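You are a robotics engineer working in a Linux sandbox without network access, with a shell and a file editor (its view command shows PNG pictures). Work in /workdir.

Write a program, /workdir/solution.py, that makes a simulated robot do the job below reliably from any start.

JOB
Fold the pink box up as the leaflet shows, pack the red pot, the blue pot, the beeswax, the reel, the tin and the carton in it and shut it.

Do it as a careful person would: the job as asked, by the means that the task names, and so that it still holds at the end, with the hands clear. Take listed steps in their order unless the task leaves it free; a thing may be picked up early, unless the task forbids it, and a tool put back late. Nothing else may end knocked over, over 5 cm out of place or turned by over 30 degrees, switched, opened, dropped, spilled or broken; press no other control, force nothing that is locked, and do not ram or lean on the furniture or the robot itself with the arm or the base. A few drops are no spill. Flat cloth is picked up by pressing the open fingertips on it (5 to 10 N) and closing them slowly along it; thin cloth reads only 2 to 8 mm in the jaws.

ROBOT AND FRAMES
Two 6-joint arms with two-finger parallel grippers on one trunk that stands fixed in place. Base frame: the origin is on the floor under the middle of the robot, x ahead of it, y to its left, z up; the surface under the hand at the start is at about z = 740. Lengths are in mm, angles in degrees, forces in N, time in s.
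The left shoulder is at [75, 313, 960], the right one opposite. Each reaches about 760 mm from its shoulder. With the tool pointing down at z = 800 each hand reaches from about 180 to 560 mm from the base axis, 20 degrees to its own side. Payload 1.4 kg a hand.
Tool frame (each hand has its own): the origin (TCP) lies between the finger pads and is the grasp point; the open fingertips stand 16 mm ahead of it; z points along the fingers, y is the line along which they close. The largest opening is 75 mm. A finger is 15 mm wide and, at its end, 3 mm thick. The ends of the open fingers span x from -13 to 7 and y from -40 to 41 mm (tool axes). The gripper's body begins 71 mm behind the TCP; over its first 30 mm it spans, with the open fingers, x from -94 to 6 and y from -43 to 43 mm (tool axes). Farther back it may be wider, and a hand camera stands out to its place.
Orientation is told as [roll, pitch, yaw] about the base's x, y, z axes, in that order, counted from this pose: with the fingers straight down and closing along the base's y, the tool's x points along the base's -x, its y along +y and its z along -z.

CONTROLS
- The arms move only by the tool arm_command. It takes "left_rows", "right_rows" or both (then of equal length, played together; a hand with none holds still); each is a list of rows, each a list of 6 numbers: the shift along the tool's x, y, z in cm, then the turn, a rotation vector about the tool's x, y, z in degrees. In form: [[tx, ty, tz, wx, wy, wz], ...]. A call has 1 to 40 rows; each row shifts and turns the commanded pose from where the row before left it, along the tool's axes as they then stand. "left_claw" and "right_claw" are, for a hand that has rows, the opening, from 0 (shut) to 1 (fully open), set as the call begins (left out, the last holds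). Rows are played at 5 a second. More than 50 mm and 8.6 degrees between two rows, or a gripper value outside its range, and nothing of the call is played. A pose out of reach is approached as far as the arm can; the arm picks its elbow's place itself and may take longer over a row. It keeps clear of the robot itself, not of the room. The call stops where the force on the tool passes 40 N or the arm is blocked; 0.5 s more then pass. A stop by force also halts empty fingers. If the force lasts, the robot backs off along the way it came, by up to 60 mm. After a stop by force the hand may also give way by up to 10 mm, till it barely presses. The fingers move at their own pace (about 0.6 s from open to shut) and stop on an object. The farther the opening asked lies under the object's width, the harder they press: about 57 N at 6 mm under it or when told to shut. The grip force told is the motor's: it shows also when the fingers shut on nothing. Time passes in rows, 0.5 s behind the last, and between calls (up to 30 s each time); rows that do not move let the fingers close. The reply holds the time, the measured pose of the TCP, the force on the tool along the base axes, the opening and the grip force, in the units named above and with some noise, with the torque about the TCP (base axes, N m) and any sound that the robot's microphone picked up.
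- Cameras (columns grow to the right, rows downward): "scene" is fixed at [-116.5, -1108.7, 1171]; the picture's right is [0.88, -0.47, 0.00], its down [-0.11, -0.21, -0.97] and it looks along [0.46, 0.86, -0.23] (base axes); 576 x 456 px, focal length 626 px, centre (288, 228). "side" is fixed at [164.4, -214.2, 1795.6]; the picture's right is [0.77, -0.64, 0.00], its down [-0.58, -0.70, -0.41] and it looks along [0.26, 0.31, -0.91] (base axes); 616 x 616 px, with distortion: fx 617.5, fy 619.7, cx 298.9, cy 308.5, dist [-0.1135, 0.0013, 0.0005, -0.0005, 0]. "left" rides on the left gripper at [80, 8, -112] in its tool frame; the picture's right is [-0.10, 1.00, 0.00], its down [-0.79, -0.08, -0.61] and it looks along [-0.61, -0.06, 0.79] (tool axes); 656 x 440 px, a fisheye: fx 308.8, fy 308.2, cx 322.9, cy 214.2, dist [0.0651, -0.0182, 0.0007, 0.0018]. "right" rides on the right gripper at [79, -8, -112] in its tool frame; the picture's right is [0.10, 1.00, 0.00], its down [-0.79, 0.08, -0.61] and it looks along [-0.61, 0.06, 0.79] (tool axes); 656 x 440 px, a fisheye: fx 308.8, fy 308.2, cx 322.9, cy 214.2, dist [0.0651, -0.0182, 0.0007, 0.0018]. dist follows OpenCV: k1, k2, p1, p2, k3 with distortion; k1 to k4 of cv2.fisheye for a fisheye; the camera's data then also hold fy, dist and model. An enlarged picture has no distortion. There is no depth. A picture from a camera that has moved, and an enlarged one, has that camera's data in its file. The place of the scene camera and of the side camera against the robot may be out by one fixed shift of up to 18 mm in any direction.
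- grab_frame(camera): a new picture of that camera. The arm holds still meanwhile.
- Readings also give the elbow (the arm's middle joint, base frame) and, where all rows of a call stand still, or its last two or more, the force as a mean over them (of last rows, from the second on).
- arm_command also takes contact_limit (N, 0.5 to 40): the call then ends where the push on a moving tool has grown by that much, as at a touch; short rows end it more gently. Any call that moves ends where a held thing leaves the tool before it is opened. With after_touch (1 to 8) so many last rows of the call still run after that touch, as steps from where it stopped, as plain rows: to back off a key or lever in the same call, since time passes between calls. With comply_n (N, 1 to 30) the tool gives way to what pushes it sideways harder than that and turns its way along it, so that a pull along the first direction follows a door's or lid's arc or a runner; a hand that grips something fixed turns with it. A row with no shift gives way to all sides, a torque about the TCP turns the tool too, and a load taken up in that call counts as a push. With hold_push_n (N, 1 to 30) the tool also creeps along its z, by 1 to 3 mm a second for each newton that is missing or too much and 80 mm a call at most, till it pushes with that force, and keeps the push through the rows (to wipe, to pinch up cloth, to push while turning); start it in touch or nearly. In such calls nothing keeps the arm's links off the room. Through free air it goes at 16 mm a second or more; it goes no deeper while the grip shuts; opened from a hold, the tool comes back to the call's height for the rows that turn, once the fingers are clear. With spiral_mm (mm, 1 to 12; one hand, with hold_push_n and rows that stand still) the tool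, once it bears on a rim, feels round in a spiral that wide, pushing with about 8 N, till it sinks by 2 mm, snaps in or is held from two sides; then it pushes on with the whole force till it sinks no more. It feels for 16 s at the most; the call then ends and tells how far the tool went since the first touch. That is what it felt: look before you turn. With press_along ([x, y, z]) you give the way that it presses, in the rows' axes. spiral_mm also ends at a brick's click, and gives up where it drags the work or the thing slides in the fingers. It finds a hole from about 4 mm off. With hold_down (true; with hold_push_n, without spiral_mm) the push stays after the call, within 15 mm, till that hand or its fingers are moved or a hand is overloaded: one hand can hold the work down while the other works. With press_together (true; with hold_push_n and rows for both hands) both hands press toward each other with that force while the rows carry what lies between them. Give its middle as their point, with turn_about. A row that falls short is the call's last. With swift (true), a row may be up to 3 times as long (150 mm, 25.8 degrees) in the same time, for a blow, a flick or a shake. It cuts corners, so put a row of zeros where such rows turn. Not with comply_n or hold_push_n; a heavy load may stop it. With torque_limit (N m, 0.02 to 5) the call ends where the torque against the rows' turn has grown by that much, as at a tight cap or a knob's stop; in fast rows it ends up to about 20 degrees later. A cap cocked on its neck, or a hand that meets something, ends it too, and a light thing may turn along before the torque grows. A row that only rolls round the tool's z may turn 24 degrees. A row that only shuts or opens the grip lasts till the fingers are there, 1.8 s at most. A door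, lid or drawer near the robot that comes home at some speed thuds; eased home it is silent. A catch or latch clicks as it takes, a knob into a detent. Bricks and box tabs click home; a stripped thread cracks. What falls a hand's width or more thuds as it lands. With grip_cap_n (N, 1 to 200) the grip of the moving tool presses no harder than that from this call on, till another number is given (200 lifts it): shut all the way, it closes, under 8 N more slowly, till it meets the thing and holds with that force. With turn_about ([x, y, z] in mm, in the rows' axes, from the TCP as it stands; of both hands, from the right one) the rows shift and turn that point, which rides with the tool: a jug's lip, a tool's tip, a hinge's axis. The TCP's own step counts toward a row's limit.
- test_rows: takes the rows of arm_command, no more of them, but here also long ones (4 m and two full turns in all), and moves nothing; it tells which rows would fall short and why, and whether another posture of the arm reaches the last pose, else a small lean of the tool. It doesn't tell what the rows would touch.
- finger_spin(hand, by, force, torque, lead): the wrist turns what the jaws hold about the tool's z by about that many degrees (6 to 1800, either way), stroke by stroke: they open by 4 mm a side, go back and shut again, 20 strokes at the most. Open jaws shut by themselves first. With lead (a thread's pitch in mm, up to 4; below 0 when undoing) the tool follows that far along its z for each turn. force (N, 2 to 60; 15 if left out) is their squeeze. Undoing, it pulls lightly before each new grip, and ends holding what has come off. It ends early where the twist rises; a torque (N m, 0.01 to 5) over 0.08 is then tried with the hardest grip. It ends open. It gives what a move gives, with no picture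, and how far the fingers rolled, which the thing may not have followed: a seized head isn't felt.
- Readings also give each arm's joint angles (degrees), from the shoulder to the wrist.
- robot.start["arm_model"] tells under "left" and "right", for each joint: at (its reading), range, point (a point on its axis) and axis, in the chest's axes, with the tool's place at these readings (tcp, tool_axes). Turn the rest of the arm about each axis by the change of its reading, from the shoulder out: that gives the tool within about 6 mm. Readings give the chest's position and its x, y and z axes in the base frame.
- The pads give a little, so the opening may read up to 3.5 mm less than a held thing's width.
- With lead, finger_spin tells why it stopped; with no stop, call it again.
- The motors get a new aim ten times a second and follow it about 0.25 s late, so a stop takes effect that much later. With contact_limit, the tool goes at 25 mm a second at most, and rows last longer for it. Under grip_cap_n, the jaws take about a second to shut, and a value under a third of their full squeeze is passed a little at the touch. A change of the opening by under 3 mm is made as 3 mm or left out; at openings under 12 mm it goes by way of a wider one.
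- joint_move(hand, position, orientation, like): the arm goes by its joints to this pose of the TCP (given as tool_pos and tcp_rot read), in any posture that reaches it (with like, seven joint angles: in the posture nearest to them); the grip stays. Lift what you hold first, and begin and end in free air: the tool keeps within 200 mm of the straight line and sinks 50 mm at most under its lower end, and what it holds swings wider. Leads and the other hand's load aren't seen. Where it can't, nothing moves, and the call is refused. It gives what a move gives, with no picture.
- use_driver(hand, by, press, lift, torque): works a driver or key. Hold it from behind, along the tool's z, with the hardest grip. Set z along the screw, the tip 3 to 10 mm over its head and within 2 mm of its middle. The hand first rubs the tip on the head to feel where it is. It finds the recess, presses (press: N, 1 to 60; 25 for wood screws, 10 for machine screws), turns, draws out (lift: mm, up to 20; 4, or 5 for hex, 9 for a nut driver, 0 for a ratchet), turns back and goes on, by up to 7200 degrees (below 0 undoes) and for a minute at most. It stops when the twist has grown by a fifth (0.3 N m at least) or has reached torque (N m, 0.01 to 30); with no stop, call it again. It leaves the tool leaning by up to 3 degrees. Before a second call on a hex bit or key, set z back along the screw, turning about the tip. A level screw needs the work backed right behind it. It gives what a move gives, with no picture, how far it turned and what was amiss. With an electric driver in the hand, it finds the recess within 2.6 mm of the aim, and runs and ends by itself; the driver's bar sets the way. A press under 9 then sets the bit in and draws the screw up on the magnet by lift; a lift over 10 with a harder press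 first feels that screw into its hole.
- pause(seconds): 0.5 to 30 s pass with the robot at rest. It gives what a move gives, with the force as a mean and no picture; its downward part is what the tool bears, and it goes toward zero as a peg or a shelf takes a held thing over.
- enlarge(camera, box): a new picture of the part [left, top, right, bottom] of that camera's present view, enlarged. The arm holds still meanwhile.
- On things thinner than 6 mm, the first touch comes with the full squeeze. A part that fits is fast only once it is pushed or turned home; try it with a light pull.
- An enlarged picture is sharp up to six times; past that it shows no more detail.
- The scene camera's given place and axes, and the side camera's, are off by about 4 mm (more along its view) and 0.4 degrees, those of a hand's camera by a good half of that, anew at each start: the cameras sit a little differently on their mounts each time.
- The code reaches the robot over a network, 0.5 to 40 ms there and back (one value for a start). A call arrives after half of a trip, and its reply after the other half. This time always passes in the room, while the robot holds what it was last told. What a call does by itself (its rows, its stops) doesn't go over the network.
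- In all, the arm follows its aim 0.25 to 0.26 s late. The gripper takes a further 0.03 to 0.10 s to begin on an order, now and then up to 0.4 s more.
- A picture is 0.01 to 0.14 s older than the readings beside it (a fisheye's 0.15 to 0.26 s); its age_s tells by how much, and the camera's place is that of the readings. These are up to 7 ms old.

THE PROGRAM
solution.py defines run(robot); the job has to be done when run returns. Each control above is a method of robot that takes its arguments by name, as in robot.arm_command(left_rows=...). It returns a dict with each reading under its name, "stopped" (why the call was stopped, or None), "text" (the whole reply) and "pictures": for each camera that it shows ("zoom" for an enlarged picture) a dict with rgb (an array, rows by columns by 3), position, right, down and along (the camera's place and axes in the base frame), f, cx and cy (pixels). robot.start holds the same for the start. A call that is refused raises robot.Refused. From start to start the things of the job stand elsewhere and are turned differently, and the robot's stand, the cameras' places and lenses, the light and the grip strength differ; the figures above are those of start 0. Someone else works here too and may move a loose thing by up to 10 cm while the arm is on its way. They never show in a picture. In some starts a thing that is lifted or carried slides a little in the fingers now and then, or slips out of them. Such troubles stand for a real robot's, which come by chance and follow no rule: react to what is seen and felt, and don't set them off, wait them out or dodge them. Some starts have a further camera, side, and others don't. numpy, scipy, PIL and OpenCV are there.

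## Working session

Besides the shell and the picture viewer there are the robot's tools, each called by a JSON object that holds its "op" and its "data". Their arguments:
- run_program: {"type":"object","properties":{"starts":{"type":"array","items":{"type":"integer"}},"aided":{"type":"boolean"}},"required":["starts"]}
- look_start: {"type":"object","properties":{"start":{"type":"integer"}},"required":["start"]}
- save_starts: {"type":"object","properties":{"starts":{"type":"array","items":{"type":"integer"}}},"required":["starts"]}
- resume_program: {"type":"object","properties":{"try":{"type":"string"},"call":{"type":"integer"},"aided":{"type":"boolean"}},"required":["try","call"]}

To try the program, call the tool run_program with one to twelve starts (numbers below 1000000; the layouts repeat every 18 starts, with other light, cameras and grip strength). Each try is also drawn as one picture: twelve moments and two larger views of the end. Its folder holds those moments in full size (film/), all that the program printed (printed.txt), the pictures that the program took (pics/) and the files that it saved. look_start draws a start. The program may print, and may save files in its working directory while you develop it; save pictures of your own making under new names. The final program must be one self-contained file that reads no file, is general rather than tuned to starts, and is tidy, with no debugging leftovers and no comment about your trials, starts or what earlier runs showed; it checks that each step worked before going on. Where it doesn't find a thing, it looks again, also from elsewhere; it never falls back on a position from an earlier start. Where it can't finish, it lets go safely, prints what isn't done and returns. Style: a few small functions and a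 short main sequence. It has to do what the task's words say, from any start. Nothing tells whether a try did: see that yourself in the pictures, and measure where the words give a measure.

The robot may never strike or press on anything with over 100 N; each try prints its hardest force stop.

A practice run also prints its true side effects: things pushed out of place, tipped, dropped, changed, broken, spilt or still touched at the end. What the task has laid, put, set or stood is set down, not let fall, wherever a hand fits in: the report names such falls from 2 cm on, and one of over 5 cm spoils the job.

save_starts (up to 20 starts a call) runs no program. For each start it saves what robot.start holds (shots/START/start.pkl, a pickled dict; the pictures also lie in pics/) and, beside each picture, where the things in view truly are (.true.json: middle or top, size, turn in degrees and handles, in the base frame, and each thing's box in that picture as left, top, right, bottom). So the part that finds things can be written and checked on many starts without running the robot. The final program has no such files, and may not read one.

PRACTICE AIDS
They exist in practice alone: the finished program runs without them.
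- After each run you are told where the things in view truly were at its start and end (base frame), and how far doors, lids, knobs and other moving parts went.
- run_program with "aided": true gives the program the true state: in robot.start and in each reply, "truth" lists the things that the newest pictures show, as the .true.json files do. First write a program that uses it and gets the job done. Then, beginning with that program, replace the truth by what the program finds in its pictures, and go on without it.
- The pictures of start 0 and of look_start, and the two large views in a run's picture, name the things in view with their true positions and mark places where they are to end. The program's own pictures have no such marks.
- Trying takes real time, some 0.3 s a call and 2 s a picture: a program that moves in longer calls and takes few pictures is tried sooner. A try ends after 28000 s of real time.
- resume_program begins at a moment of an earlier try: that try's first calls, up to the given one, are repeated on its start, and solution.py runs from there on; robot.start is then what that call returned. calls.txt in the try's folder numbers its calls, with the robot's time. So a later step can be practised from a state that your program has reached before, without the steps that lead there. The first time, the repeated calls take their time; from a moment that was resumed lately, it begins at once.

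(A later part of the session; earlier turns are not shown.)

```bash
cd /workdir && cat dev/f_sk.py; cat dev/d_dev.py dev/d2_look.py
```

```text
def named(kind, s):
    return kind + '+-'[int(s < 0)]


def other(h):
    return HANDS[h == 'left']


def own(bot, h):
    """The box's axis that points to this hand's side."""
    return V if h == bot.back else -V


def near(bot):
    return -U * np.sign(bot.box[0, 0])


def finger(bot, tip, line, up, camera, half=0.0, force=(0, 0, 0)):
    """A waypoint in the box's frame: the fingertip `half` along the closing line lies at tip and exerts force."""
    R = bot.box[:3, :3]
    F = R @ np.asarray(force, float)
    return bot.box @ tool_at(tip - line * half, line, up, camera), np.r_[F, np.cross(R @ line * half, F)]


def claw(h, opening):
    return {} if opening is None else {h + '_claw': float(np.clip(opening / 75, 0, 1))}


def move(bot, h, way, opening=None, **options):
    return bot.go(**{h: way}, **claw(h, opening), **options)


def reach(bot, h, way, opening=None, **options):
    for _ in range(2):
        there = bot.swing(**{h: way[0] if isinstance(way, tuple) else way}, **claw(h, opening), grip_cap_n=200, **options)
        bot.anchor(h)
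        if there:
            return


def reaches(bot, h, T, margin=6):
    return bot.arms[h].posture(T, margin) is not None


def track(bot, h, way, most=5):
    """Follow waypoints against a resistance that is only roughly known, making up for the arm's lag as it shows."""
    arm, more = bot.arms[h], np.zeros(6)
    for T, push in way:
        move(bot, h, (T, push + more), step=8)
        report(bot, f'  track {rnd(bot.box[:3, :3].T @ (push + more)[:3])}', bot.box, [h])
        more[:3] += 0.7 * (arm.load - (push + more)[:3])
        more *= min(1, most / (np.linalg.norm(more) + 1e-6))


def hold(bot, h, v, lean=30, press=20, u=0):
    """Pin the box to the table with the shut fingertips."""
    def at(z, f=0):
        return finger(bot, np.array([u, v, z]), V, turned(UP, own(bot, h), lean), near(bot), 0, -f * UP)
    reach(bot, h, at(100), 0)
    move(bot, h, [at(15), at(9), at(5), at(2), at(3, press)], step=20, hold=1)
    bot.held = h, at(3, press)[1]
    report(bot, 'hold', bot.box, [h])


def let_go(bot, h):
    bot.held = None
    move(bot, h, [pose([0, 0, z]) @ bot.arms[h].now for z in (3, 100)], step=25)
    park(bot, h)


def park(bot, h):
    T = pose([270, 400 * bot.arms[h].side, 930], DOWN)
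    if gap(bot.arms[h].goal, T)[0] > 10:
        reach(bot, h, T)


def look(bot, h, v, groups, side=None, height=95):
    """Look at the box from over the place v along it, and note its pose and the angles of the creases named."""
    lean, side = (18, own(bot, h)) if side is None else (8, side)
    names = [n for group in groups for n in group.split()]
    for z in (height, height / 2 + 122):
        reach(bot, h, finger(bot, np.array([0, v, z]) + (lean < 10) * 0.4 * (z - 95) * side, np.cross(UP, side), turned(UP, side, lean), side), 75, hold=2)
        view, eye = View(bot.picture(h)), bot.arms[h].eye()
        keep(bot, 'look', h, view.pic, names=names, groups=groups, hulls=[g.hull(5) for g in bot.goods])
        for g in bot.goods:
            view.hide(apply(inv(eye), g.hull(5)))
        C, angles, wrong = rough_fit(view, inv(bot.box) @ eye, bot.angles, [group.split() for group in groups])
        if wrong < 0.08 + 0.06 * (angles['lid'] > 45):
            C, bot.angles = fine_fit(view, C, angles, names)
            B = eye @ inv(C)
            bot.box = flat_pose(*B[:2, 3], bearing(B[:, 0]))
            told(bot, names, wrong)
            return view.pic, eye
        print('   look failed', keep.n, round(wrong, 3))
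    raise Failed('the box does not look as it should')


def drag(bot, goal):
    """Slide the blank over the table under two fingertips, which go further than it has to because they creep on it."""
    start, ways, far = bot.box, {}, {}
    end = pose(blend(start, goal, 1.2)[:3, 3], blend(start, goal, 1.35)[:3, :3])
    for h, v in ((bot.front, -20), (bot.back, 225)):
        spot = np.array([0, v, CARD]) + near(bot) * np.clip(apply(blend(start, goal, 0.4), [0, v, 0])[0] - 345, -40, 40)
        home = max(((bot.arms[h].points[0] - apply(B, spot)) * [1, 1, 0] for B in (start, end)), key=np.linalg.norm)
        up, side = turned(UP, unit(home), np.clip(np.linalg.norm(home) / 4 - 105, 0, 35)), heading(115 * bot.arms[h].side)
        ways[h] = [tool_at(apply(blend(start, end, t), spot), np.cross(up, side), up, side) for t in np.linspace(0, 1, 4 + int(gap(start, end)[0] / 30))]
        far[h] = gap(ways[h][0], ways[h][-1])[0]
    press = {h: (4 + 6 * far[h] / max(far.values())) * UP for h in HANDS}
    bot.swing(**{h: pose(60 * UP) @ way[0] for h, way in ways.items()}, left_claw=0, right_claw=0)
    bot.go(**{h: [pose(10 * UP) @ way[0], way[0], (way[0], -press[h])] for h, way in ways.items()}, step=12)
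    pull = {h: 0.25 * press[h][2] * unit(way[1][:3, 3] - way[0][:3, 3]) for h, way in ways.items()}
    for i in [*range(1, len(ways[h]))] + [-1] * 6:
        bot.go(**{h: (way[i], pull[h] - press[h]) for h, way in ways.items()}, step=12)
        report(bot, f'drag {rnd(pull["left"]*10)} {rnd(pull["right"]*10)}', goal)
        lag = {h: (apply(way[i], TIP * UP) - apply(bot.arms[h].now, TIP * UP)) * [1, 1, 0] for h, way in ways.items()}
        if i < 0 and max(map(np.linalg.norm, lag.values())) < 4:
            break
        pull = {h: pull[h] + 0.13 * lag[h] for h in HANDS}
        pull = {h: f * min(1, press[h][2] / np.linalg.norm(f)) for h, f in pull.items()}
    bot.go(**{h: [(way[-1], -press[h]), way[-1], pose(80 * UP) @ way[-1]] for h, way in ways.items()})
    bot.box = goal


class Crease:
    """A crease of a panel that lies on the table, in the box's frame."""

    def __init__(self, name, h, point, out, width, camera, roll, tilts=(0, 0)):
        self.name, self.h, self.out, self.width, self.camera, self.roll, self.tilts = name, h, out, width, camera, roll, tilts
        self.point = np.array([*point, 0.0])


def pry(bot, c, press=20):
    """One finger stands inside the crease, the other presses the panel's edge and lifts it."""
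    arm, angle = bot.arms[c.h], bot.angles[c.name]
    inside = 7 + angle / 4
    span = inside + c.width * cos(angle)

    def at(w, roll, f=press, lift=0, share=0):
        line, tilt = turned(c.out, UP, roll), np.interp(roll, (20, 48), c.tilts)
        foot = c.point - inside * c.out + (CARD + lift + 4 * sin(tilt)) * UP
        return finger(bot, foot + share * w * line, line, turned(turned(UP, -c.out, roll), c.camera, tilt), c.camera, (share - 0.5) * w, -f * UP)

    wide = min(75, span + 10)
    reach(bot, c.h, at(wide, 8, 0, 70), wide)
    move(bot, c.h, [at(wide, -3.5, 0, z) for z in (45, 12, 7, 3, 0, -3)] + [at(wide, -3.5, 8, -1, 0.4)], step=15)
    report(bot, 'landed', bot.box, [c.h])
    move(bot, c.h, at(span - 2, -3.5, 8, -1, 0.4), span - 2, hold=1)
    report(bot, 'closed', bot.box, [c.h])
    move(bot, c.h, at(span - 2, -3.5, press, 0, 0.25))
    move(bot, c.h, at(span - 3, -3.5, press, 0, 0.25), 0, hold=3, grip_cap_n=14)
    report(bot, 'pry', bot.box, [c.h])
    for roll in np.arange(1, 4) * c.roll / 3:
        move(bot, c.h, at(arm.opening - 1, roll), turn=2.5)
        report(bot, f'rolled {roll:.0f}', bot.box, [c.h])
        if arm.opening < c.width / 2:
            break
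    move(bot, c.h, at(arm.opening, roll / 3, 10), turn=5)
    move(bot, c.h, at(0.5 * (arm.opening + wide), roll / 3, 8), wide, grip_cap_n=200)
    move(bot, c.h, [at(wide, roll / 6, 3), at(wide, 0, 0, 10), at(wide, 2, 0, 45), at(wide, 8, 0, 70)])


def sweep(bot, c, peak, press):
    """Bring a panel that stands off the table up and over with one finger, and press its crease."""
    angle, r = bot.angles[c.name], c.width - 9

    def at(x, z, f=(0, 0)):
        tilt = np.interp(x / c.width, (0.55, 0.85), (0, 4 + 2 * c.out @ near(bot)))
        line, up = turned(c.out, -UP, tilt), turned(turned(UP, c.out, tilt), c.camera, 10)
        return finger(bot, c.point + x * c.out + z * UP, line, up, c.camera, 37.5, f[0] * c.out + f[1] * UP)

    def on(t, f):
        if t < 90:
            return at(c.width * cos(t) + 1.5 * sin(t), max(3, c.width * sin(t) - 9), (-f, 0))
        return at(r * cos(t) + 1.5 * sin(t), 1.5 + r * sin(t) - 1.5 * cos(t), (-f * sin(t), f * cos(t)))

    x = c.width * cos(angle) + 13
    reach(bot, c.h, at(x, 75), 75)
    move(bot, c.h, [at(x, max(3, c.width * sin(angle) - 12)), on(angle, 0), on(angle, 1)], step=15)
    report(bot, 'at', bot.box, [c.h])
    track(bot, c.h, [on(t, min(1.5 + t / 38, (t - angle) / 8)) for t in (35, 55, 75, 95, 112, 126, 138) if angle + 5 < t <= peak])
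    if not press:
        return move(bot, c.h, [on(90, 0), on(70, 0), on(40, 0), at(45, 80)], step=15)
    move(bot, c.h, (on(peak, 0)[0], at(0, 0, (-0.15 * press, -press))[1]), hold=1)
    report(bot, f'f={press}', bot.box, [c.h])
    move(bot, c.h, [on(peak - 10, 3), on(125, 1), on(105, 0), at(6, c.width), at(12, 80)], step=15)


def crease(bot, c, check, goal, peak, press):
    """Pry a panel up and fold it over till it rests at goal or beyond."""
    for _ in range(8):
        if bot.angles[c.name] >= goal:
            return
        if bot.angles[c.name] < 12:
            pry(bot, c)
        else:
            sweep(bot, c, peak, press)
            peak, press = min(peak + 4, 165), min(press + 4, 24) * (press > 0)
        check()
    raise Failed(f'the {c.name} does not stay folded')


def fold_sides(bot):
    h = bot.front
    check = lambda: look(bot, h, -90, ['side+', 'side-', 'fear+', 'fear-'])
    hold(bot, bot.back, 62, u=15 * near(bot)[0])
    check()
    for s in -near(bot)[0] * np.array([1, -1]):
        c = Crease(named('side', s), h, (76.5 * s, -45), s * U, 48, -V, 42, (0, 22) if s == near(bot)[0] else (10, 5))
        crease(bot, c, check, 87, 152, 22)
    let_go(bot, bot.back)


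def on_ear(bot, name, spot, up, camera, angle, lift=0):
    """The tool's pose with the fingers on both faces of an ear, given on the flat blank."""
    T = panel_poses({'side+': 92, 'side-': 92, name: angle})[name]
    R = T[:3, :3]
    return bot.box @ tool_at(apply(T, [*spot, CARD / 2]) + lift * R @ up, R[:, 2], R @ up, R @ camera)


def turn_ear(bot, h, kind, s):
    """Take an ear by its faces and turn it in as far as the wrist goes."""
    name, d = named(kind, s), own(bot, h)
    angle, ways = bot.angles[name], []
    for camera in (d, -d):
        at = lambda t, lift=0, camera=camera: on_ear(bot, name, (s * 107, d[1] * 120), s * U, camera, t, lift)
        span = [t for t in np.linspace(angle, 145, 25) if reaches(bot, h, at(t)) and reaches(bot, h, at(t, 45))]
        if span and span[0] < angle + 32:
            ways.append((span[np.argmax(np.diff(span + [999]) > 12)], span[0], at))
    if not ways:
        raise Failed(f'the {name} is out of reach')
    peak, first, at = max(ways, key=lambda way: way[0])
    rest = 0.6 * (peak - 20)
    askew = lambda lift: pose(at(angle, lift)[:3, 3], at(first)[:3, :3])
    reach(bot, h, askew(45), 30 + (first - angle) / 4)
    move(bot, h, [askew(0), at(first)], step=15)
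    move(bot, h, at(first), 0, hold=3)
    report(bot, f'pinched {name} {angle:.0f} {first:.0f} {peak:.0f}', bot.box, [h])
    move(bot, h, [at(t) for a, b in ((first, peak), (peak, rest)) for t in [*np.linspace(a, b, int(abs(b - a) / 6) + 2), b]])
    move(bot, h, at(rest), 24, hold=1)
    move(bot, h, at(rest, 45), step=15)


def set_ear(bot, h, kind, s):
    """Lead an ear on with one finger, then squeeze it against its side wall so that it stays square."""
    d, wide = own(bot, h), 56
    def at(angle, z=31, f=0):
        along, out = turned(d, -s * U, angle), turned(s * U, d, angle)
        tip = 76.5 * s * U + 78.6 * d + 41 * along + np.interp(angle, (90, 135), (7, 3)) * out + z * UP
        return finger(bot, tip, s * U, turned(UP, d, 25), d, -wide / 2, -f * out)
    angle = bot.angles[named(kind, s)]
    reach(bot, h, at(angle - 22, 85), wide)
    move(bot, h, [at(angle - 22), at(angle)] + [at(t, f=1.2) for t in range(90, 136, 15)], step=12, hold=1)
    report(bot, 'led', bot.box, [h])
    move(bot, h, at(135), 0, hold=5)
    report(bot, 'squeezed', bot.box, [h])
    move(bot, h, at(135), wide, hold=2)
    move(bot, h, [at(t) for t in (120, 105, 90, 75)] + [at(75, 85)], step=15)


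def fold_ears(bot, h, kind):
    d, ears = own(bot, h)[1], [kind + '+', kind + '-']
    park(bot, h)
    hold(bot, other(h), -d * 112)
    for _ in range(6):
        look(bot, h, d * 75, ['side+', 'side-', *ears])
        if min(bot.angles[n] for n in ears) >= 84:
            park(bot, h)
            return let_go(bot, other(h))
        for s, name in zip((1, -1), ears):
            if bot.angles[name] < 84:
                (turn_ear if bot.angles[name] < 55 else set_ear)(bot, h, kind, s)
    raise Failed('the ears do not stay turned in')


def raise_front(bot, h, camera):
    """Slide the lower finger under the front and stand the front wall up."""
    def at(x, z, f=(0, 0), lean=50):
        return finger(bot, np.array([0, -81.5 - x, z]), turned(V, UP, lean), turned(UP, -V, lean), camera, -37.5, [0, f[0], f[1]])
    reach(bot, h, at(116, 60, lean=45), 75)
    move(bot, h, [at(114, 6), at(112, 1, (0, -5)), at(101, 1, (2, -5)), at(90, 1, (2, -4))], step=10, hold=1)
    report(bot, 'edge', bot.box, [h])
    for w in (at(84, 25, (1, 1)), at(60, 35, (1, 1)), at(32, 37, (1.5, 1.5), 45), at(10, 40, (3, 1), 45)):
        move(bot, h, w, step=8)
        report(bot, 'front', bot.box, [h])
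    move(bot, h, [at(35, 45, lean=45), at(125, 60, lean=45)], step=12)
    report(bot, 'front rest', bot.box, [h])


def roll_front(bot, h, camera):
    """With one finger behind the front wall, press the inner wall down with the other."""
    def at(a, b, f=(0, 0)):
        A, B = (np.array([0, -81.5 + p[0], p[1]]) for p in (a, b))
        line = unit(A - B)
        return finger(bot, (A + B) / 2, line, np.cross(U, line), camera, 0, [0, *f]), np.linalg.norm(A - B)

    def on(front, total, r=35):
        T = panel_poses({'front': front, 'roll': total})['inner']
        return apply(T, [0, -135.5 - r, 0])[1:] + [81.5, 0]

    front, total = bot.angles['front'], bot.angles['roll']
    pair = lambda a, f=(0, 0): at(a, a - [39, 39], f)[0]
    wall = lambda a: np.array([-1.5 - 20 * cos(a), 20])
    if total < 80:
        first = on(front, total)
        reach(bot, h, pair(first + [-45, 20]), 55)
        move(bot, h, [pair(first - [30, 0]), pair(first)], step=15)
        steps = ((65, total + 8, (0.5, 0)), (83, total + 18, (1.5, -0.5)), (83, 45, (1, -2)), (80, 70, (0, -4)))
        move(bot, h, [pair(on(a, t), f) for a, t, f in steps], step=8)
        report(bot, 'up', bot.box, [h])
    else:
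        (T, _), w = at(on(front, total, 37) + [6, 8], wall(front) - [8, 0])
        reach(bot, h, T @ pose(-70 * UP), w)
        move(bot, h, T, step=15)
    for a, t in ((82, 90), (82, 105), (84, 120), (86, 135), (88, 150)):
        if t > min(total, 140):
            way, w = at(on(a, t, 37), wall(a), (-1.5, -5))
            move(bot, h, way, w, turn=4, hold=1)
            report(bot, f'roll {t} w={w:.0f}', bot.box, [h])
    move(bot, h, at((20, 16), (-1.5, 16), (0, -2))[0], 21, hold=1)
    report(bot, 'low', bot.box, [h])


def lock_front(bot, h, camera, clicks):
    """Squeeze the two walls together, and stroke the inner one down with a light grip till its tabs click into the slots."""
    at = lambda z, f=0, v=-78.5: finger(bot, np.array([0, v, z]), V, UP, camera, 0, -f * UP)
    for cap in (7, 9, 6, 12):
        move(bot, h, at(32, -2, -76), 20, grip_cap_n=200)
        move(bot, h, at(30), 0, hold=4)
        report(bot, 'squeeze', bot.box, [h])
        move(bot, h, at(30), 0, hold=4, grip_cap_n=5)
        move(bot, h, [at(27, 8), at(12, 2 * cap + 2)], 0, step=4, hold=2, grip_cap_n=cap)
        report(bot, 'stroke', bot.box, [h])
        move(bot, h, at(14))
        if bot.clicks >= clicks:
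            break
    move(bot, h, at(14, 0, -74), 30, hold=2, grip_cap_n=200)
    report(bot, 'open', bot.box, [h])
    move(bot, h, at(75, 0, -74), step=15)


def seat_front(bot, h):
    """Press on the top of the rolled wall till its tabs are home."""
    on = lambda z, f=0: finger(bot, np.array([0, -75, z]), U, UP, -V, 0, -f * UP)
    reach(bot, h, on(75), 60)
    move(bot, h, [on(58), on(53), on(48), on(48, 22)], hold=2, step=10)
    report(bot, 'seated', bot.box, [h])
    move(bot, h, [on(52), on(90)])


def fold_front(bot):
    h, clicks, roll = bot.front, bot.clicks + 2, 29
    if not bot.held: hold(bot, bot.back, 36, 20)
    raised = False
    for _ in range(12):
        look(bot, h, -120, ['front roll'], near(bot))
        front, total = bot.angles['front'], bot.angles['front'] + bot.angles['roll']
        if front > 80 and (bot.clicks >= clicks or total > 260):
            bot.angles['roll'] = 180.0
            park(bot, h)
            return let_go(bot, bot.back)
        if front > 30:
            checkpoint(bot, 'raised')
            roll_front(bot, h, near(bot))
            lock_front(bot, h, near(bot), clicks)
            if bot.clicks > clicks - 2:
                seat_front(bot, h)
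        elif total > 25 or total > 6 and not raised:
            raise_front(bot, h, near(bot))
            raised = True
        else:
            pry(bot, Crease('roll', h, (0, -129.5), -V, 53.2, near(bot), roll), 18)
            roll, raised = min(roll + 3, 35), False
    raise Failed('the front wall is not locked')


def fold_lid_edges(bot):
    h = bot.back
    check = lambda: look(bot, h, 265, ['wing+', 'wing-'])
    hold(bot, bot.front, 142)
    check()
    for s in -near(bot)[0] * np.array([1, -1]):
        crease(bot, Crease(named('wing', s), h, (72.2 * s, 235), s * U, 40, V, 44, (0, 12) if s == near(bot)[0] else (5, 0)), check, 88, 163, 12)
    checkpoint(bot, 'wings')
    crease(bot, Crease('flap', h, (0, 283), V, 39.6, near(bot), 38), lambda: look(bot, h, 300, ['flap'], near(bot)), 48, 112, 0)
    park(bot, h)
    let_go(bot, bot.front)


import pickle, sys
np.set_printoptions(suppress=True, precision=2, linewidth=170)
LOG = open('log.txt', 'w', buffering=1)
SHORT = {'left side': 'side-', 'right side': 'side+', 'left front ear': 'fear-', 'right front ear': 'fear+', 'left back ear': 'bear-', 'right back ear': 'bear+',
         'left lid wing': 'wing-', 'right lid wing': 'wing+', 'front wall': 'front', 'wall top': 'top', 'inner wall': 'inner', 'back wall': 'back', 'lid': 'lid', 'lid flap': 'flap'}


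def print(*a):
    LOG.write(' '.join(str(x) for x in a) + '\n')


def truth(r):
    t = {x['name']: x for x in r.get('truth', [])}
    b = t.get('pink box')
    return (b and (*b['centre'], b['yaw'], b['tilt'])), {SHORT[k[9:]]: v['now'] for k, v in t.items() if k[9:] in SHORT}


def true_box(r):
    b = truth(r)[0]
    return flat_pose(b[0], b[1], b[3])


def tip_pose(p, yaw, lean=(0, 0), at=(0, 0, TIP)):
    """lean: where the fingers point, as degrees toward +x and +y."""
    R = rotv([lean[1], -lean[0], 0]) @ rpy(0, 0, yaw)
    return pose(np.asarray(p, float) - R @ at, R)


def rnd(x):
    return '(' + ','.join(f'{v:.0f}' for v in x) + ')'


def report(bot, tag, B, hands=HANDS):
    s = f'{tag}'
    for h in hands:
        a = bot.arms[h]
        n, g = apply(inv(B) @ a.now, [0, 0, TIP]), apply(inv(B) @ a.goal, [0, 0, TIP])
        s += f' {h[0]} {rnd(n)} d{rnd(n - g)} e{rnd(B[:3, :3].T @ vec(a.now[:3, :3] @ a.goal[:3, :3].T) * 10)} F{rnd(-B[:3, :3].T @ a.force)} o{a.opening:.0f}'
    b, ang = truth(bot.reply)
    old, bot.told = getattr(bot, 'told', {}), {**getattr(bot, 'told', {}), **ang}
    print(s, '|', b and [round(b[i]) for i in (0, 1, 2, 3)], ' '.join(f'{k}={v:.1f}' for k, v in sorted(ang.items()) if abs(v - old.get(k, 0)) > 1.5 or k in getattr(bot, 'watch', ())), *heard(bot))


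def heard(bot):
    return [l for l in bot.reply["text"].splitlines() if "hear" in l or "click" in l]


def full(bot):
    a = truth(snap(bot, bot.box, 'scene', 45, (-65, -60, 35)))[1]
    a.update(truth(snap(bot, bot.box, 'side', 45, (65, -60, 35)))[1])
    print('      ', ' '.join(f'{k}={v:.1f}' for k, v in sorted(a.items()) if abs(v) > .5))


def snap(bot, B, cam='side', w=170, at=(0, 0, 20)):
    p = bot.robot.start['pictures'].get(cam) or bot.cams[cam]
    c = apply(inv(cam_pose(p)) @ B, at)
    q, r = project(p, c), w / c[2] * p['f']
    H, W = p['rgb'].shape[:2]
    return bot.robot.enlarge(camera=cam, box=[int(max(0, q[0] - r)), int(max(0, q[1] - r)), int(min(W, q[0] + r)), int(min(H, q[1] + r))])


def keep(bot, tag, h, pic, **more):
    arm = bot.arms[h]
    keep.n = getattr(keep, 'n', 0) + 1
    pickle.dump(dict(tag=tag, h=h, pic=pic, q=arm.q, C=arm.now @ arm.mount, opening=arm.opening, box=bot.box, angles=dict(getattr(bot, 'angles', {})),
                     truth=bot.last.get('truth') if hasattr(bot, 'last') else None, **more), open(f'k{keep.n:03d}_{tag}.pkl', 'wb'))


class Counted:
    def __init__(self, robot, n=0, start=None):
        self.seen = {}
        self.r, self.n, self.start, self.Refused = robot, n, start or robot.start, robot.Refused

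    def __getattr__(self, k):
        def call(**kw):
            self.n += 1
            r = getattr(self.r, k)(**kw)
            self.seen.update(truth(r)[1])
            return r
        return call


def checkpoint(bot, name):
    state = {k: v for k, v in bot.__dict__.items() if k not in ('robot', 'arms', 'fit', 'goods', 'last')}
    pickle.dump((bot.robot.n, bot.robot.start, {h: a.__dict__ for h, a in bot.arms.items()}, state, [g.__dict__ for g in bot.goods]), open(f'ck_{name}.pkl', 'wb'))
    print('CHECKPOINT', name, bot.robot.n, f"t={bot.reply['time_s']:.0f}")


def resume(robot, run, name):
    import glob
    n, start, arms, state, things = pickle.load(open(sorted(glob.glob(f'/workdir/runs/{run}*/ck_{name}.pkl'), key=len)[0], 'rb'))
    bot = Bot(Counted(robot, n, start))
    bot.__dict__.update(state)
    bot.goods = goods()
    for g, t in zip(bot.goods, things):
        g.spot, g.yaw = t['spot'], t['yaw']
    for h in HANDS:
        bot.arms[h].__dict__.update(arms[h])
    return bot


def true_spot(bot, good):
    for t in bot.last.get('truth', []):
        if t['name'] == good.name and hasattr(bot, 'delta'):
            return apply(bot.delta, t['centre']).round(1), t['yaw'], t.get('tilt')


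def told(bot, names, wrong):
    b, a = truth(bot.last)[0], dict(bot.robot.seen)
    if 'top' in a and 'inner' in a:
        a['roll'] = a['top'] + a['inner']
    print('   look', keep.n, f"t={bot.reply['time_s']:.0f} wrong={wrong:.3f}", rnd([*bot.box[:2, 3], bearing(bot.box[:, 0])]), b and rnd(b), ' '.join(f'{n}={bot.angles[n]:.1f}/{a.get(n, np.nan):.0f}' for n in names))
```

```bash
cd /workdir && for s in 0 6; do echo == $s; awk '/CHECKPOINT edges/{f=1} f' runs/087_start$s/log.txt | cut -c1-230; done; ls runs/087_start0 runs/087_start0/film; diff dev_bak_080/g_lid.py dev/g_lid.py | head -40
```

```text
== 0
CHECKPOINT edges 408 t=797
   red pot 0.89 [564.09 126.97] 0.0 was [563.59 127.97] (array([564. , 128.8, 751. ]), 172.0, 0)
took red pot left 161 25 l (178,163,5) d(1,-2,1) e(-3,-3,-0) F(2,-1,-1) o37 | [390, -36, 742, -1] flap=55.8
down True l (2,-137,7) d(-0,0,2) e(2,1,-0) F(-2,1,-1) o37 | [390, -36, 742, -1] 
   blue pot 0.96 [505.5 354.5] 0.0 was [505.  352.5] (array([504.7, 354.2, 751. ]), 20.0, 0)
took blue pot left -173 25 l (117,393,3) d(2,0,-2) e(4,-1,-3) F(2,0,-1) o37 | [390, -36, 742, -1] 
down True l (-69,-174,5) d(0,1,0) e(2,-2,-2) F(-0,-1,-2) o37 | [390, -36, 742, -1] 
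   reel 0.93 [605.5  59. ] 0.0 was [605.  60.] (array([603.7,  61.2, 750. ]), 126.0, 0)
took reel left 156 25 l (222,99,5) d(2,1,0) e(3,0,-2) F(4,-2,-1) o45 | [390, -36, 742, -1] 
down True l (169,23,4) d(-0,1,-1) e(3,1,-1) F(-0,-0,0) o45 | [390, -36, 742, -1] 
   carton 0.70 [604.5 -75.5] 66.0 was [602.5 -77.5] (array([604.1, -73.8, 750. ]), 64.0, 0)
took carton right 246 32 r (220,-35,5) d(0,-2,-0) e(-5,3,-2) F(5,2,-1) o33 | [390, -36, 742, -1] 
down True r (72,-132,4) d(-2,-0,-1) e(-1,3,2) F(-0,-0,-2) o33 | [390, -36, 742, -1] 
   carton 0.71 [ 456.62 -166.98] 78.0 was [ 456.12 -171.98] (array([ 456.1, -166.4,  750. ]), 78.0, 0)
took carton right -102 25 r (74,-127,3) d(1,-0,-1) e(-4,-1,-3) F(2,1,-1) o33 | [390, -36, 742, -1] 
down True r (73,-134,3) d(-1,-2,-1) e(-6,2,2) F(-0,0,-2) o33 | [390, -36, 742, -1] 
   carton 0.71 [ 456.99 -174.89] 78.0 was [ 456.49 -173.89] (array([ 456.1, -172.4,  750. ]), 78.0, 0)
took carton right 258 25 r (73,-137,3) d(0,-2,-2) e(-5,0,-3) F(2,1,-1) o33 | [390, -36, 742, -1] 
down True r (74,-137,4) d(-2,-0,-1) e(-3,1,-0) F(0,0,-3) o33 | [390, -36, 742, -1] 
CHECKPOINT gathered 469 t=917
gripped r (-1,-80,25) d(-1,-1,-2) e(-2,2,1) F(-2,-0,-9) o9 | [390, -39, 742, -1] inner=90.6
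upright l (0,44,129) d(0,-13,12) e(-33,-5,-8) F(4,-1,-3) o0 r (-1,-79,25) d(-1,-1,-2) e(-2,2,3) F(0,1,-9) o9 | [390, -39, 741, -1] lid=123.2 wing-=104.4
   look 61 t=951 wrong=0.019 (387,-37,-1) (390,-39,742,-1,0) back=6.0/-0 lid=47.6/123
gripped r (-2,-81,24) d(-2,-3,-3) e(-5,2,-1) F(1,0,-9) o9 | [390, -40, 741, -1] top=88.4
upright l (-1,41,133) d(-1,-15,16) e(-44,-4,-7) F(3,0,-4) o0 r (-2,-81,24) d(-2,-3,-3) e(-4,2,-1) F(1,0,-8) o9 | [390, -40, 741, -1] flap=61.7 lid=121.3
   look 62 t=984 wrong=0.019 (387,-37,-1) (390,-40,742,-1,0) back=9.2/-0 lid=48.5/121
gripped r (-1,-80,24) d(-2,-1,-3) e(-5,2,-2) F(-1,0,-9) o9 | [390, -39, 742, -1] inner=94.1 top=86.5
upright l (-0,41,133) d(-0,-15,16) e(-42,-5,-10) F(4,-0,-3) o0 r (-1,-80,24) d(-2,-1,-3) e(-5,2,-2) F(-0,0,-9) o9 | [390, -39, 741, -1] flap=58.3
   look 63 t=1017 wrong=0.020 (387,-36,-1) (390,-39,742,-1,0) back=2.6/-0 lid=54.7/122
FAILED the back wall does not stand
== 6
CHECKPOINT edges 412 t=814
   blue pot 0.67 [653.5   0. ] 0.0 was [650.    2.5] (array([653.7,  -0.4, 751. ]), -93.0, 0)
took blue pot right -153 46 r (275,54,7) d(0,1,1) e(3,-1,3) F(1,1,-1) o36 | [382, -40, 742, -2] flap=58.9
down True r (11,-131,5) d(-4,1,-2) e(-1,3,6) F(2,0,-5) o36 | [382, -40, 742, -2] 
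   reel 0.93 [614.5 156. ] 0.0 was [612.5 160. ] (array([614. , 158.4, 750. ]), 88.0, 0)
took reel left 166 25 l (229,204,6) d(1,-0,1) e(-0,1,4) F(4,-1,-0) o45 | [382, -40, 742, -2] 
down True l (-59,-160,7) d(-1,1,2) e(0,5,-1) F(1,-3,-2) o45 | [382, -40, 742, -2] 
CHECKPOINT gathered 433 t=860
gripped r (-3,-79,26) d(-3,-0,-1) e(2,3,-2) F(-0,1,-9) o9 | [382, -41, 741, -3] 
upright l (-2,54,117) d(-2,-3,0) e(-9,-0,-2) F(2,-2,-0) o0 r (-3,-79,26) d(-3,-0,-1) e(2,4,-1) F(-0,1,-8) o9 | [383, -41, 742, -3] 
   look 58 t=900 wrong=0.019 (380,-39,-3) (383,-41,742,-3,0) back=6.5/-0 lid=-7.3/0
gripped r (-2,-80,24) d(-2,-2,-3) e(-4,3,-2) F(-1,0,-8) o9 | [383, -41, 742, -3] 
upright l (1,52,116) d(1,-4,-1) e(-8,1,-0) F(4,-1,0) o0 r (-2,-80,24) d(-2,-1,-3) e(-4,3,-1) F(1,-0,-8) o9 | [383, -41, 742, -3] 
   look 59 t=937 wrong=0.023 (380,-39,-3) (383,-41,742,-3,0) back=8.4/-0 lid=-9.0/0
gripped r (-2,-79,24) d(-2,-1,-3) e(-3,2,-3) F(-1,-1,-8) o9 | [383, -41, 742, -3] 
upright l (3,53,117) d(3,-4,-0) e(-7,3,-1) F(1,-2,0) o0 r (-2,-79,24) d(-2,-1,-3) e(-2,2,-2) F(-0,1,-9) o9 | [383, -41, 742, -3] 
   look 60 t=974 wrong=0.022 (380,-39,-3) (383,-41,742,-3,0) back=6.7/-0 lid=-7.8/0
FAILED the back wall does not stand
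runs/087_start0:
calls.txt
ck_bears.pkl
ck_cleared.pkl
ck_edges.pkl
ck_fears.pkl
ck_found.pkl
ck_gathered.pkl
ck_laid.pkl
ck_raised.pkl
ck_sides.pkl
ck_tray.pkl
ck_wings.pkl
film
film.png
k001_cal.pkl
k002_cal.pkl
k003_cal.pkl
k004_cal.pkl
k005_cal.pkl
k006_cal.pkl
k007_cal.pkl
k008_cal.pkl
k009_cal.pkl
k010_cal.pkl
k011_cal.pkl
k012_cal.pkl
k013_survey.pkl
k014_survey.pkl
k015_item.pkl
k016_item.pkl
k017_cal.pkl
k018_cal.pkl
k019_cal.pkl
k020_cal.pkl
k021_cal.pkl
k022_cal.pkl
k023_cal.pkl
k024_cal.pkl
k025_cal.pkl
k026_cal.pkl
k027_look.pkl
k028_look.pkl
k029_look.pkl
k030_look.pkl
k031_look.pkl
k032_look.pkl
k033_look.pkl
k034_look.pkl
k035_look.pkl
k036_look.pkl
k037_look.pkl
k038_look.pkl
k039_look.pkl
k040_look.pkl
k041_look.pkl
k042_look.pkl
k043_look.pkl
k044_look.pkl
k045_look.pkl
k046_look.pkl
k047_look.pkl
k048_look.pkl
k049_look.pkl
k050_look.pkl
k051_look.pkl
k052_look.pkl
k053_look.pkl
k054_look.pkl
k055_item.pkl
k056_item.pkl
k057_item.pkl
k058_item.pkl
k059_item.pkl
k060_item.pkl
k061_look.pkl
k062_look.pkl
k063_look.pkl
log.txt
pics
printed.txt
solution.py

runs/087_start0/film:
00_0s.png
01_41s.png
02_80s.png
03_120s.png
04_169s.png
05_242s.png
06_338s.png
07_475s.png
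08_659s.png
09_772s.png
10_905s.png
11_1017s.png
45c45
<     side = turned(V, near(bot), np.clip(95 - slope, 0, 35))
---
>     side = turned(V, near(bot), np.clip(95 - slope, 0, 20))
93c93
< def ahead(bot, v, z, force=(0, 0, 0)):
---
> def ahead(bot, v, z, force=(0, 0, 0), lean=42):
95c95
<     return finger(bot, np.array([0, v, z]), V, turned(UP, -V, 42), near(bot), 0, force)
---
>     return finger(bot, np.array([0, v, z]), V, turned(UP, -V, lean), near(bot), 0, force)
116,117c116,117
<     """Bend the flap in with a fingertip and lead it down behind the front wall, while the other hand lowers the lid and takes the push."""
<     h, guide, rest, box, more = bot.back, bot.front, bot.angles['flap'], bot.box, dict.fromkeys(HANDS, NO_PUSH)
---
>     """Bend the flap in with a finger and lead it down behind the front wall, while the other hand lowers the lid and takes the push."""
>     h, guide, box, more = bot.back, bot.front, bot.box, dict.fromkeys(HANDS, NO_PUSH)
123,126d122
<     def on(slope, flap, f=0.0, lift=0.0):
<         tip = on_flap(90, slope - 90, flap, 29) + 2 * turned(V, UP, slope + flap - 90)
<         return ahead(bot, tip[1], tip[2] + lift, f * turned(V, -UP, 270 - slope - flap))
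< 
128,131c124,127
<     move(bot, guide, [ahead(bot, -140, 35), ahead(bot, -155, 130), on(154, rest, 0, 30), on(154, rest, 0, 8)], step=15)
<     for slope, flap, press in ((154, rest, 2.3), (155, 64, 1.3), (155, 77, 1), (155, 89, 1.2), (156, 99, 1.7), (159, 103, 2.2), (163, 106, 2.6), (167, 105, 2.8), (170, 102, 2.8)):
<         f = np.clip((flap - rest) / 12, 0.3, 4)
<         steer(bot, {h: backing(slope, press, 0.9 * f), guide: on(slope, flap + deeper * (flap > 90), f)}, more)
---
>     move(bot, guide, [ahead(bot, -135, 35), ahead(bot, -125, 92, lean=-3)], step=15)
>     for slope, v, z, lean, f in ((154, -108, 91, -3, 0), (155, -96, 87, -3, 1), (155, -86, 83, 0, 2), (155, -77, 80, 10, 3), (156, -70, 77, 22, 3.5),
>                                  (159, -69, 71, 32, 3.5), (163, -69, 63, 40, 3), (167, -71, 56, 42, 3), (170, -73, 55, 42, 2.5), (173, -82, 60, 42, 0)):
>         steer(bot, {h: backing(slope, 2.6 + 0.5 * f * (slope < 158), 0.9 * f), guide: ahead(bot, v + deeper * (v > -75), z, f * V, lean)}, more)
133c129,132
<     steer(bot, {h: backing(173), guide: ahead(bot, -82, 60)}, more)
---
>         stuck = bot.arms[h].now[2, 3] > backing(slope)[0][2, 3] + 7
>         if stuck:
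>             move(bot, h, backing(152), step=8)
>             break
```

```bash
cd /workdir && cat km.py | head -40; cat x2.py; for s in 5 9 14 15 17; do echo == $s; awk '/CHECKPOINT gathered/{f=1} f' runs/087_start$s/log.txt | cut -c1-200 | head -4; done; for s in 1 10 16; do echo == 080 $s; awk '/CHECKPOINT gathered/{f=1} f' runs/080_start$s/log.txt | cut -c1-200 | head -5; done
```

```text
import sys,glob,pickle,numpy as np
from PIL import Image
fs=[]
for a in sys.argv[2:]:
    run,sel=a.split(':')
    for k in sel.split(','):
        R=sorted(glob.glob(f'/workdir/runs/{run}*'),key=len)[0]; fs+=sorted(glob.glob(f'{R}/k{int(k):03d}_*.pkl' if k.isdigit() else f'{R}/k*_{k}.pkl'))
w=int(sys.argv[1]); ims=[Image.fromarray(pickle.load(open(f,'rb'))['pic']['rgb']) for f in fs]; ims=[i.resize((w,int(i.height*w/i.width))) for i in ims]
c=min(len(ims),1650//w); h=max(i.height for i in ims)
W=Image.new('RGB',(w*c,h*((len(ims)+c-1)//c)))
for k,i in enumerate(ims): W.paste(i,(w*(k%c),h*(k//c)))
W.save('/workdir/pics/m1.png'); print([f.split('/')[-1][:-4] for f in fs])
_steer=steer
_report=report
def report(bot,tag,B,hands=HANDS):
    bot.watch=('back','lid','flap')
    _report(bot,tag,B,hands)
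    if SPY and (tag.startswith('  steer') or tag in ('in','left','off')):
        keep(bot,'spy',bot.front,snap(bot,bot.box,'scene',110,(0,-20,60))['pictures']['zoom'])
SPY=0
== 5
CHECKPOINT gathered 437 t=864
gripped r (-2,-78,24) d(-2,0,-3) e(1,9,-4) F(-2,0,-8) o9 | [380, -38, 742, -2] 
upright l (-0,51,120) d(-0,-6,3) e(-13,1,-5) F(3,-2,-1) o0 r (-2,-79,24) d(-2,-0,-3) e(-1,8,-8) F(-1,0,-8) o9 | [381, -39, 741, -2] lid=117.4 wing-=105.2
   look 61 t=898 wrong=0.019 (373,-35,-2) (381,-39,741,-2,0) back=4.3/-0 lid=47.8/117
== 9
CHECKPOINT gathered 450 t=871
gripped r (-3,-78,23) d(-3,1,-4) e(1,6,0) F(-2,-1,-9) o9 | [388, -34, 742, 3] inner=90.7
upright l (-1,52,123) d(-1,-4,6) e(-18,-1,-3) F(2,-2,-0) o0 r (-4,-78,23) d(-3,1,-4) e(-1,5,-4) F(-1,-0,-8) o9 | [389, -35, 741, 2] lid=116.3 wing-=104.8
   look 62 t=912 wrong=0.020 (377,-38,2) (388,-35,741,2,0) back=3.7/-0 lid=51.0/116
== 14
CHECKPOINT gathered 435 t=867
gripped r (-1,-79,24) d(-2,-1,-3) e(0,4,-1) F(0,0,-8) o9 | [381, -37, 741, -2] 
upright l (-2,52,115) d(-1,-5,-2) e(-5,3,-4) F(3,-1,-1) o0 r (-2,-79,24) d(-2,-1,-3) e(1,5,-1) F(-0,0,-9) o9 | [381, -37, 742, -2] 
   look 58 t=907 wrong=0.022 (383,-33,-2) (381,-37,742,-2,0) back=0.4/-0 lid=-0.6/-0
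== 15
CHECKPOINT gathered 502 t=998
gripped r (-2,-79,26) d(-2,-0,-1) e(-1,5,-4) F(-1,-0,-8) o9 | [399, -35, 742, 2] inner=90.5
upright l (-2,52,118) d(-2,-4,1) e(-11,-2,-4) F(1,-2,0) o0 r (-2,-79,26) d(-2,-0,-1) e(-0,6,-3) F(-1,-1,-9) o9 | [399, -35, 742, 2] 
   look 69 t=1033 wrong=0.021 (391,-35,2) (399,-35,742,2,0) back=2.6/-0 lid=-3.1/0
== 17
CHECKPOINT gathered 461 t=926
gripped r (-2,-79,25) d(-2,-0,-2) e(2,2,-2) F(1,1,-9) o9 | [383, -30, 742, 1] inner=90.8
upright l (0,43,129) d(0,-14,12) e(-32,-2,-6) F(1,-2,-3) o0 r (-2,-79,25) d(-2,-1,-2) e(-1,3,-5) F(2,1,-9) o9 | [383, -31, 741, 0] lid=122.6 wing-=103.7
   look 60 t=966 wrong=0.018 (376,-28,1) (383,-31,741,0,0) back=4.3/-0 lid=50.5/123
== 080 1
CHECKPOINT gathered 450 t=900
gripped r (-2,-80,24) d(-2,-2,-3) e(-5,2,-1) F(-2,0,-10) o9 | [368, -36, 741, -8] 
upright l (-0,54,114) d(-0,-2,-3) e(-2,4,1) F(4,-4,0) o0 r (-2,-81,24) d(-2,-2,-3) e(-5,2,-2) F(-2,1,-11) o9 | [368, -36, 742, -8] lid=20.7
   look 61 t=936 wrong=0.021 (368,-39,-8) (368,-36,741,-8,0) back=31.9/-0 lid=8.9/21
CHECKPOINT open 463 t=936
== 080 10
CHECKPOINT gathered 472 t=920
gripped r (-3,-78,24) d(-3,1,-3) e(2,4,-2) F(-1,-0,-8) o9 | [387, -40, 742, -3] 
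upright l (-2,57,115) d(-2,1,-2) e(-4,-1,1) F(3,-3,-0) o0 r (-3,-78,24) d(-3,1,-3) e(2,4,-3) F(-1,-0,-9) o9 | [388, -40, 742, -3] lid=20.0
   look 61 t=961 wrong=0.019 (386,-40,-3) (388,-40,741,-3,0) back=32.1/-0 lid=12.9/20
CHECKPOINT open 486 t=961
== 080 16
CHECKPOINT gathered 454 t=889
gripped l (3,-79,24) d(3,0,-3) e(3,-6,3) F(1,1,-8) o9 | [387, 36, 742, 177] inner=90.9
upright l (4,-78,24) d(4,0,-3) e(1,-7,3) F(-2,0,-7) o9 r (1,58,118) d(1,1,1) e(-8,-3,3) F(-5,-3,-1) o0 | [387, 36, 742, 177] lid=18.5
   look 60 t=924 wrong=0.019 (373,35,177) (387,36,741,177,0) back=31.7/-0 lid=8.8/18
CHECKPOINT open 467 t=924
```

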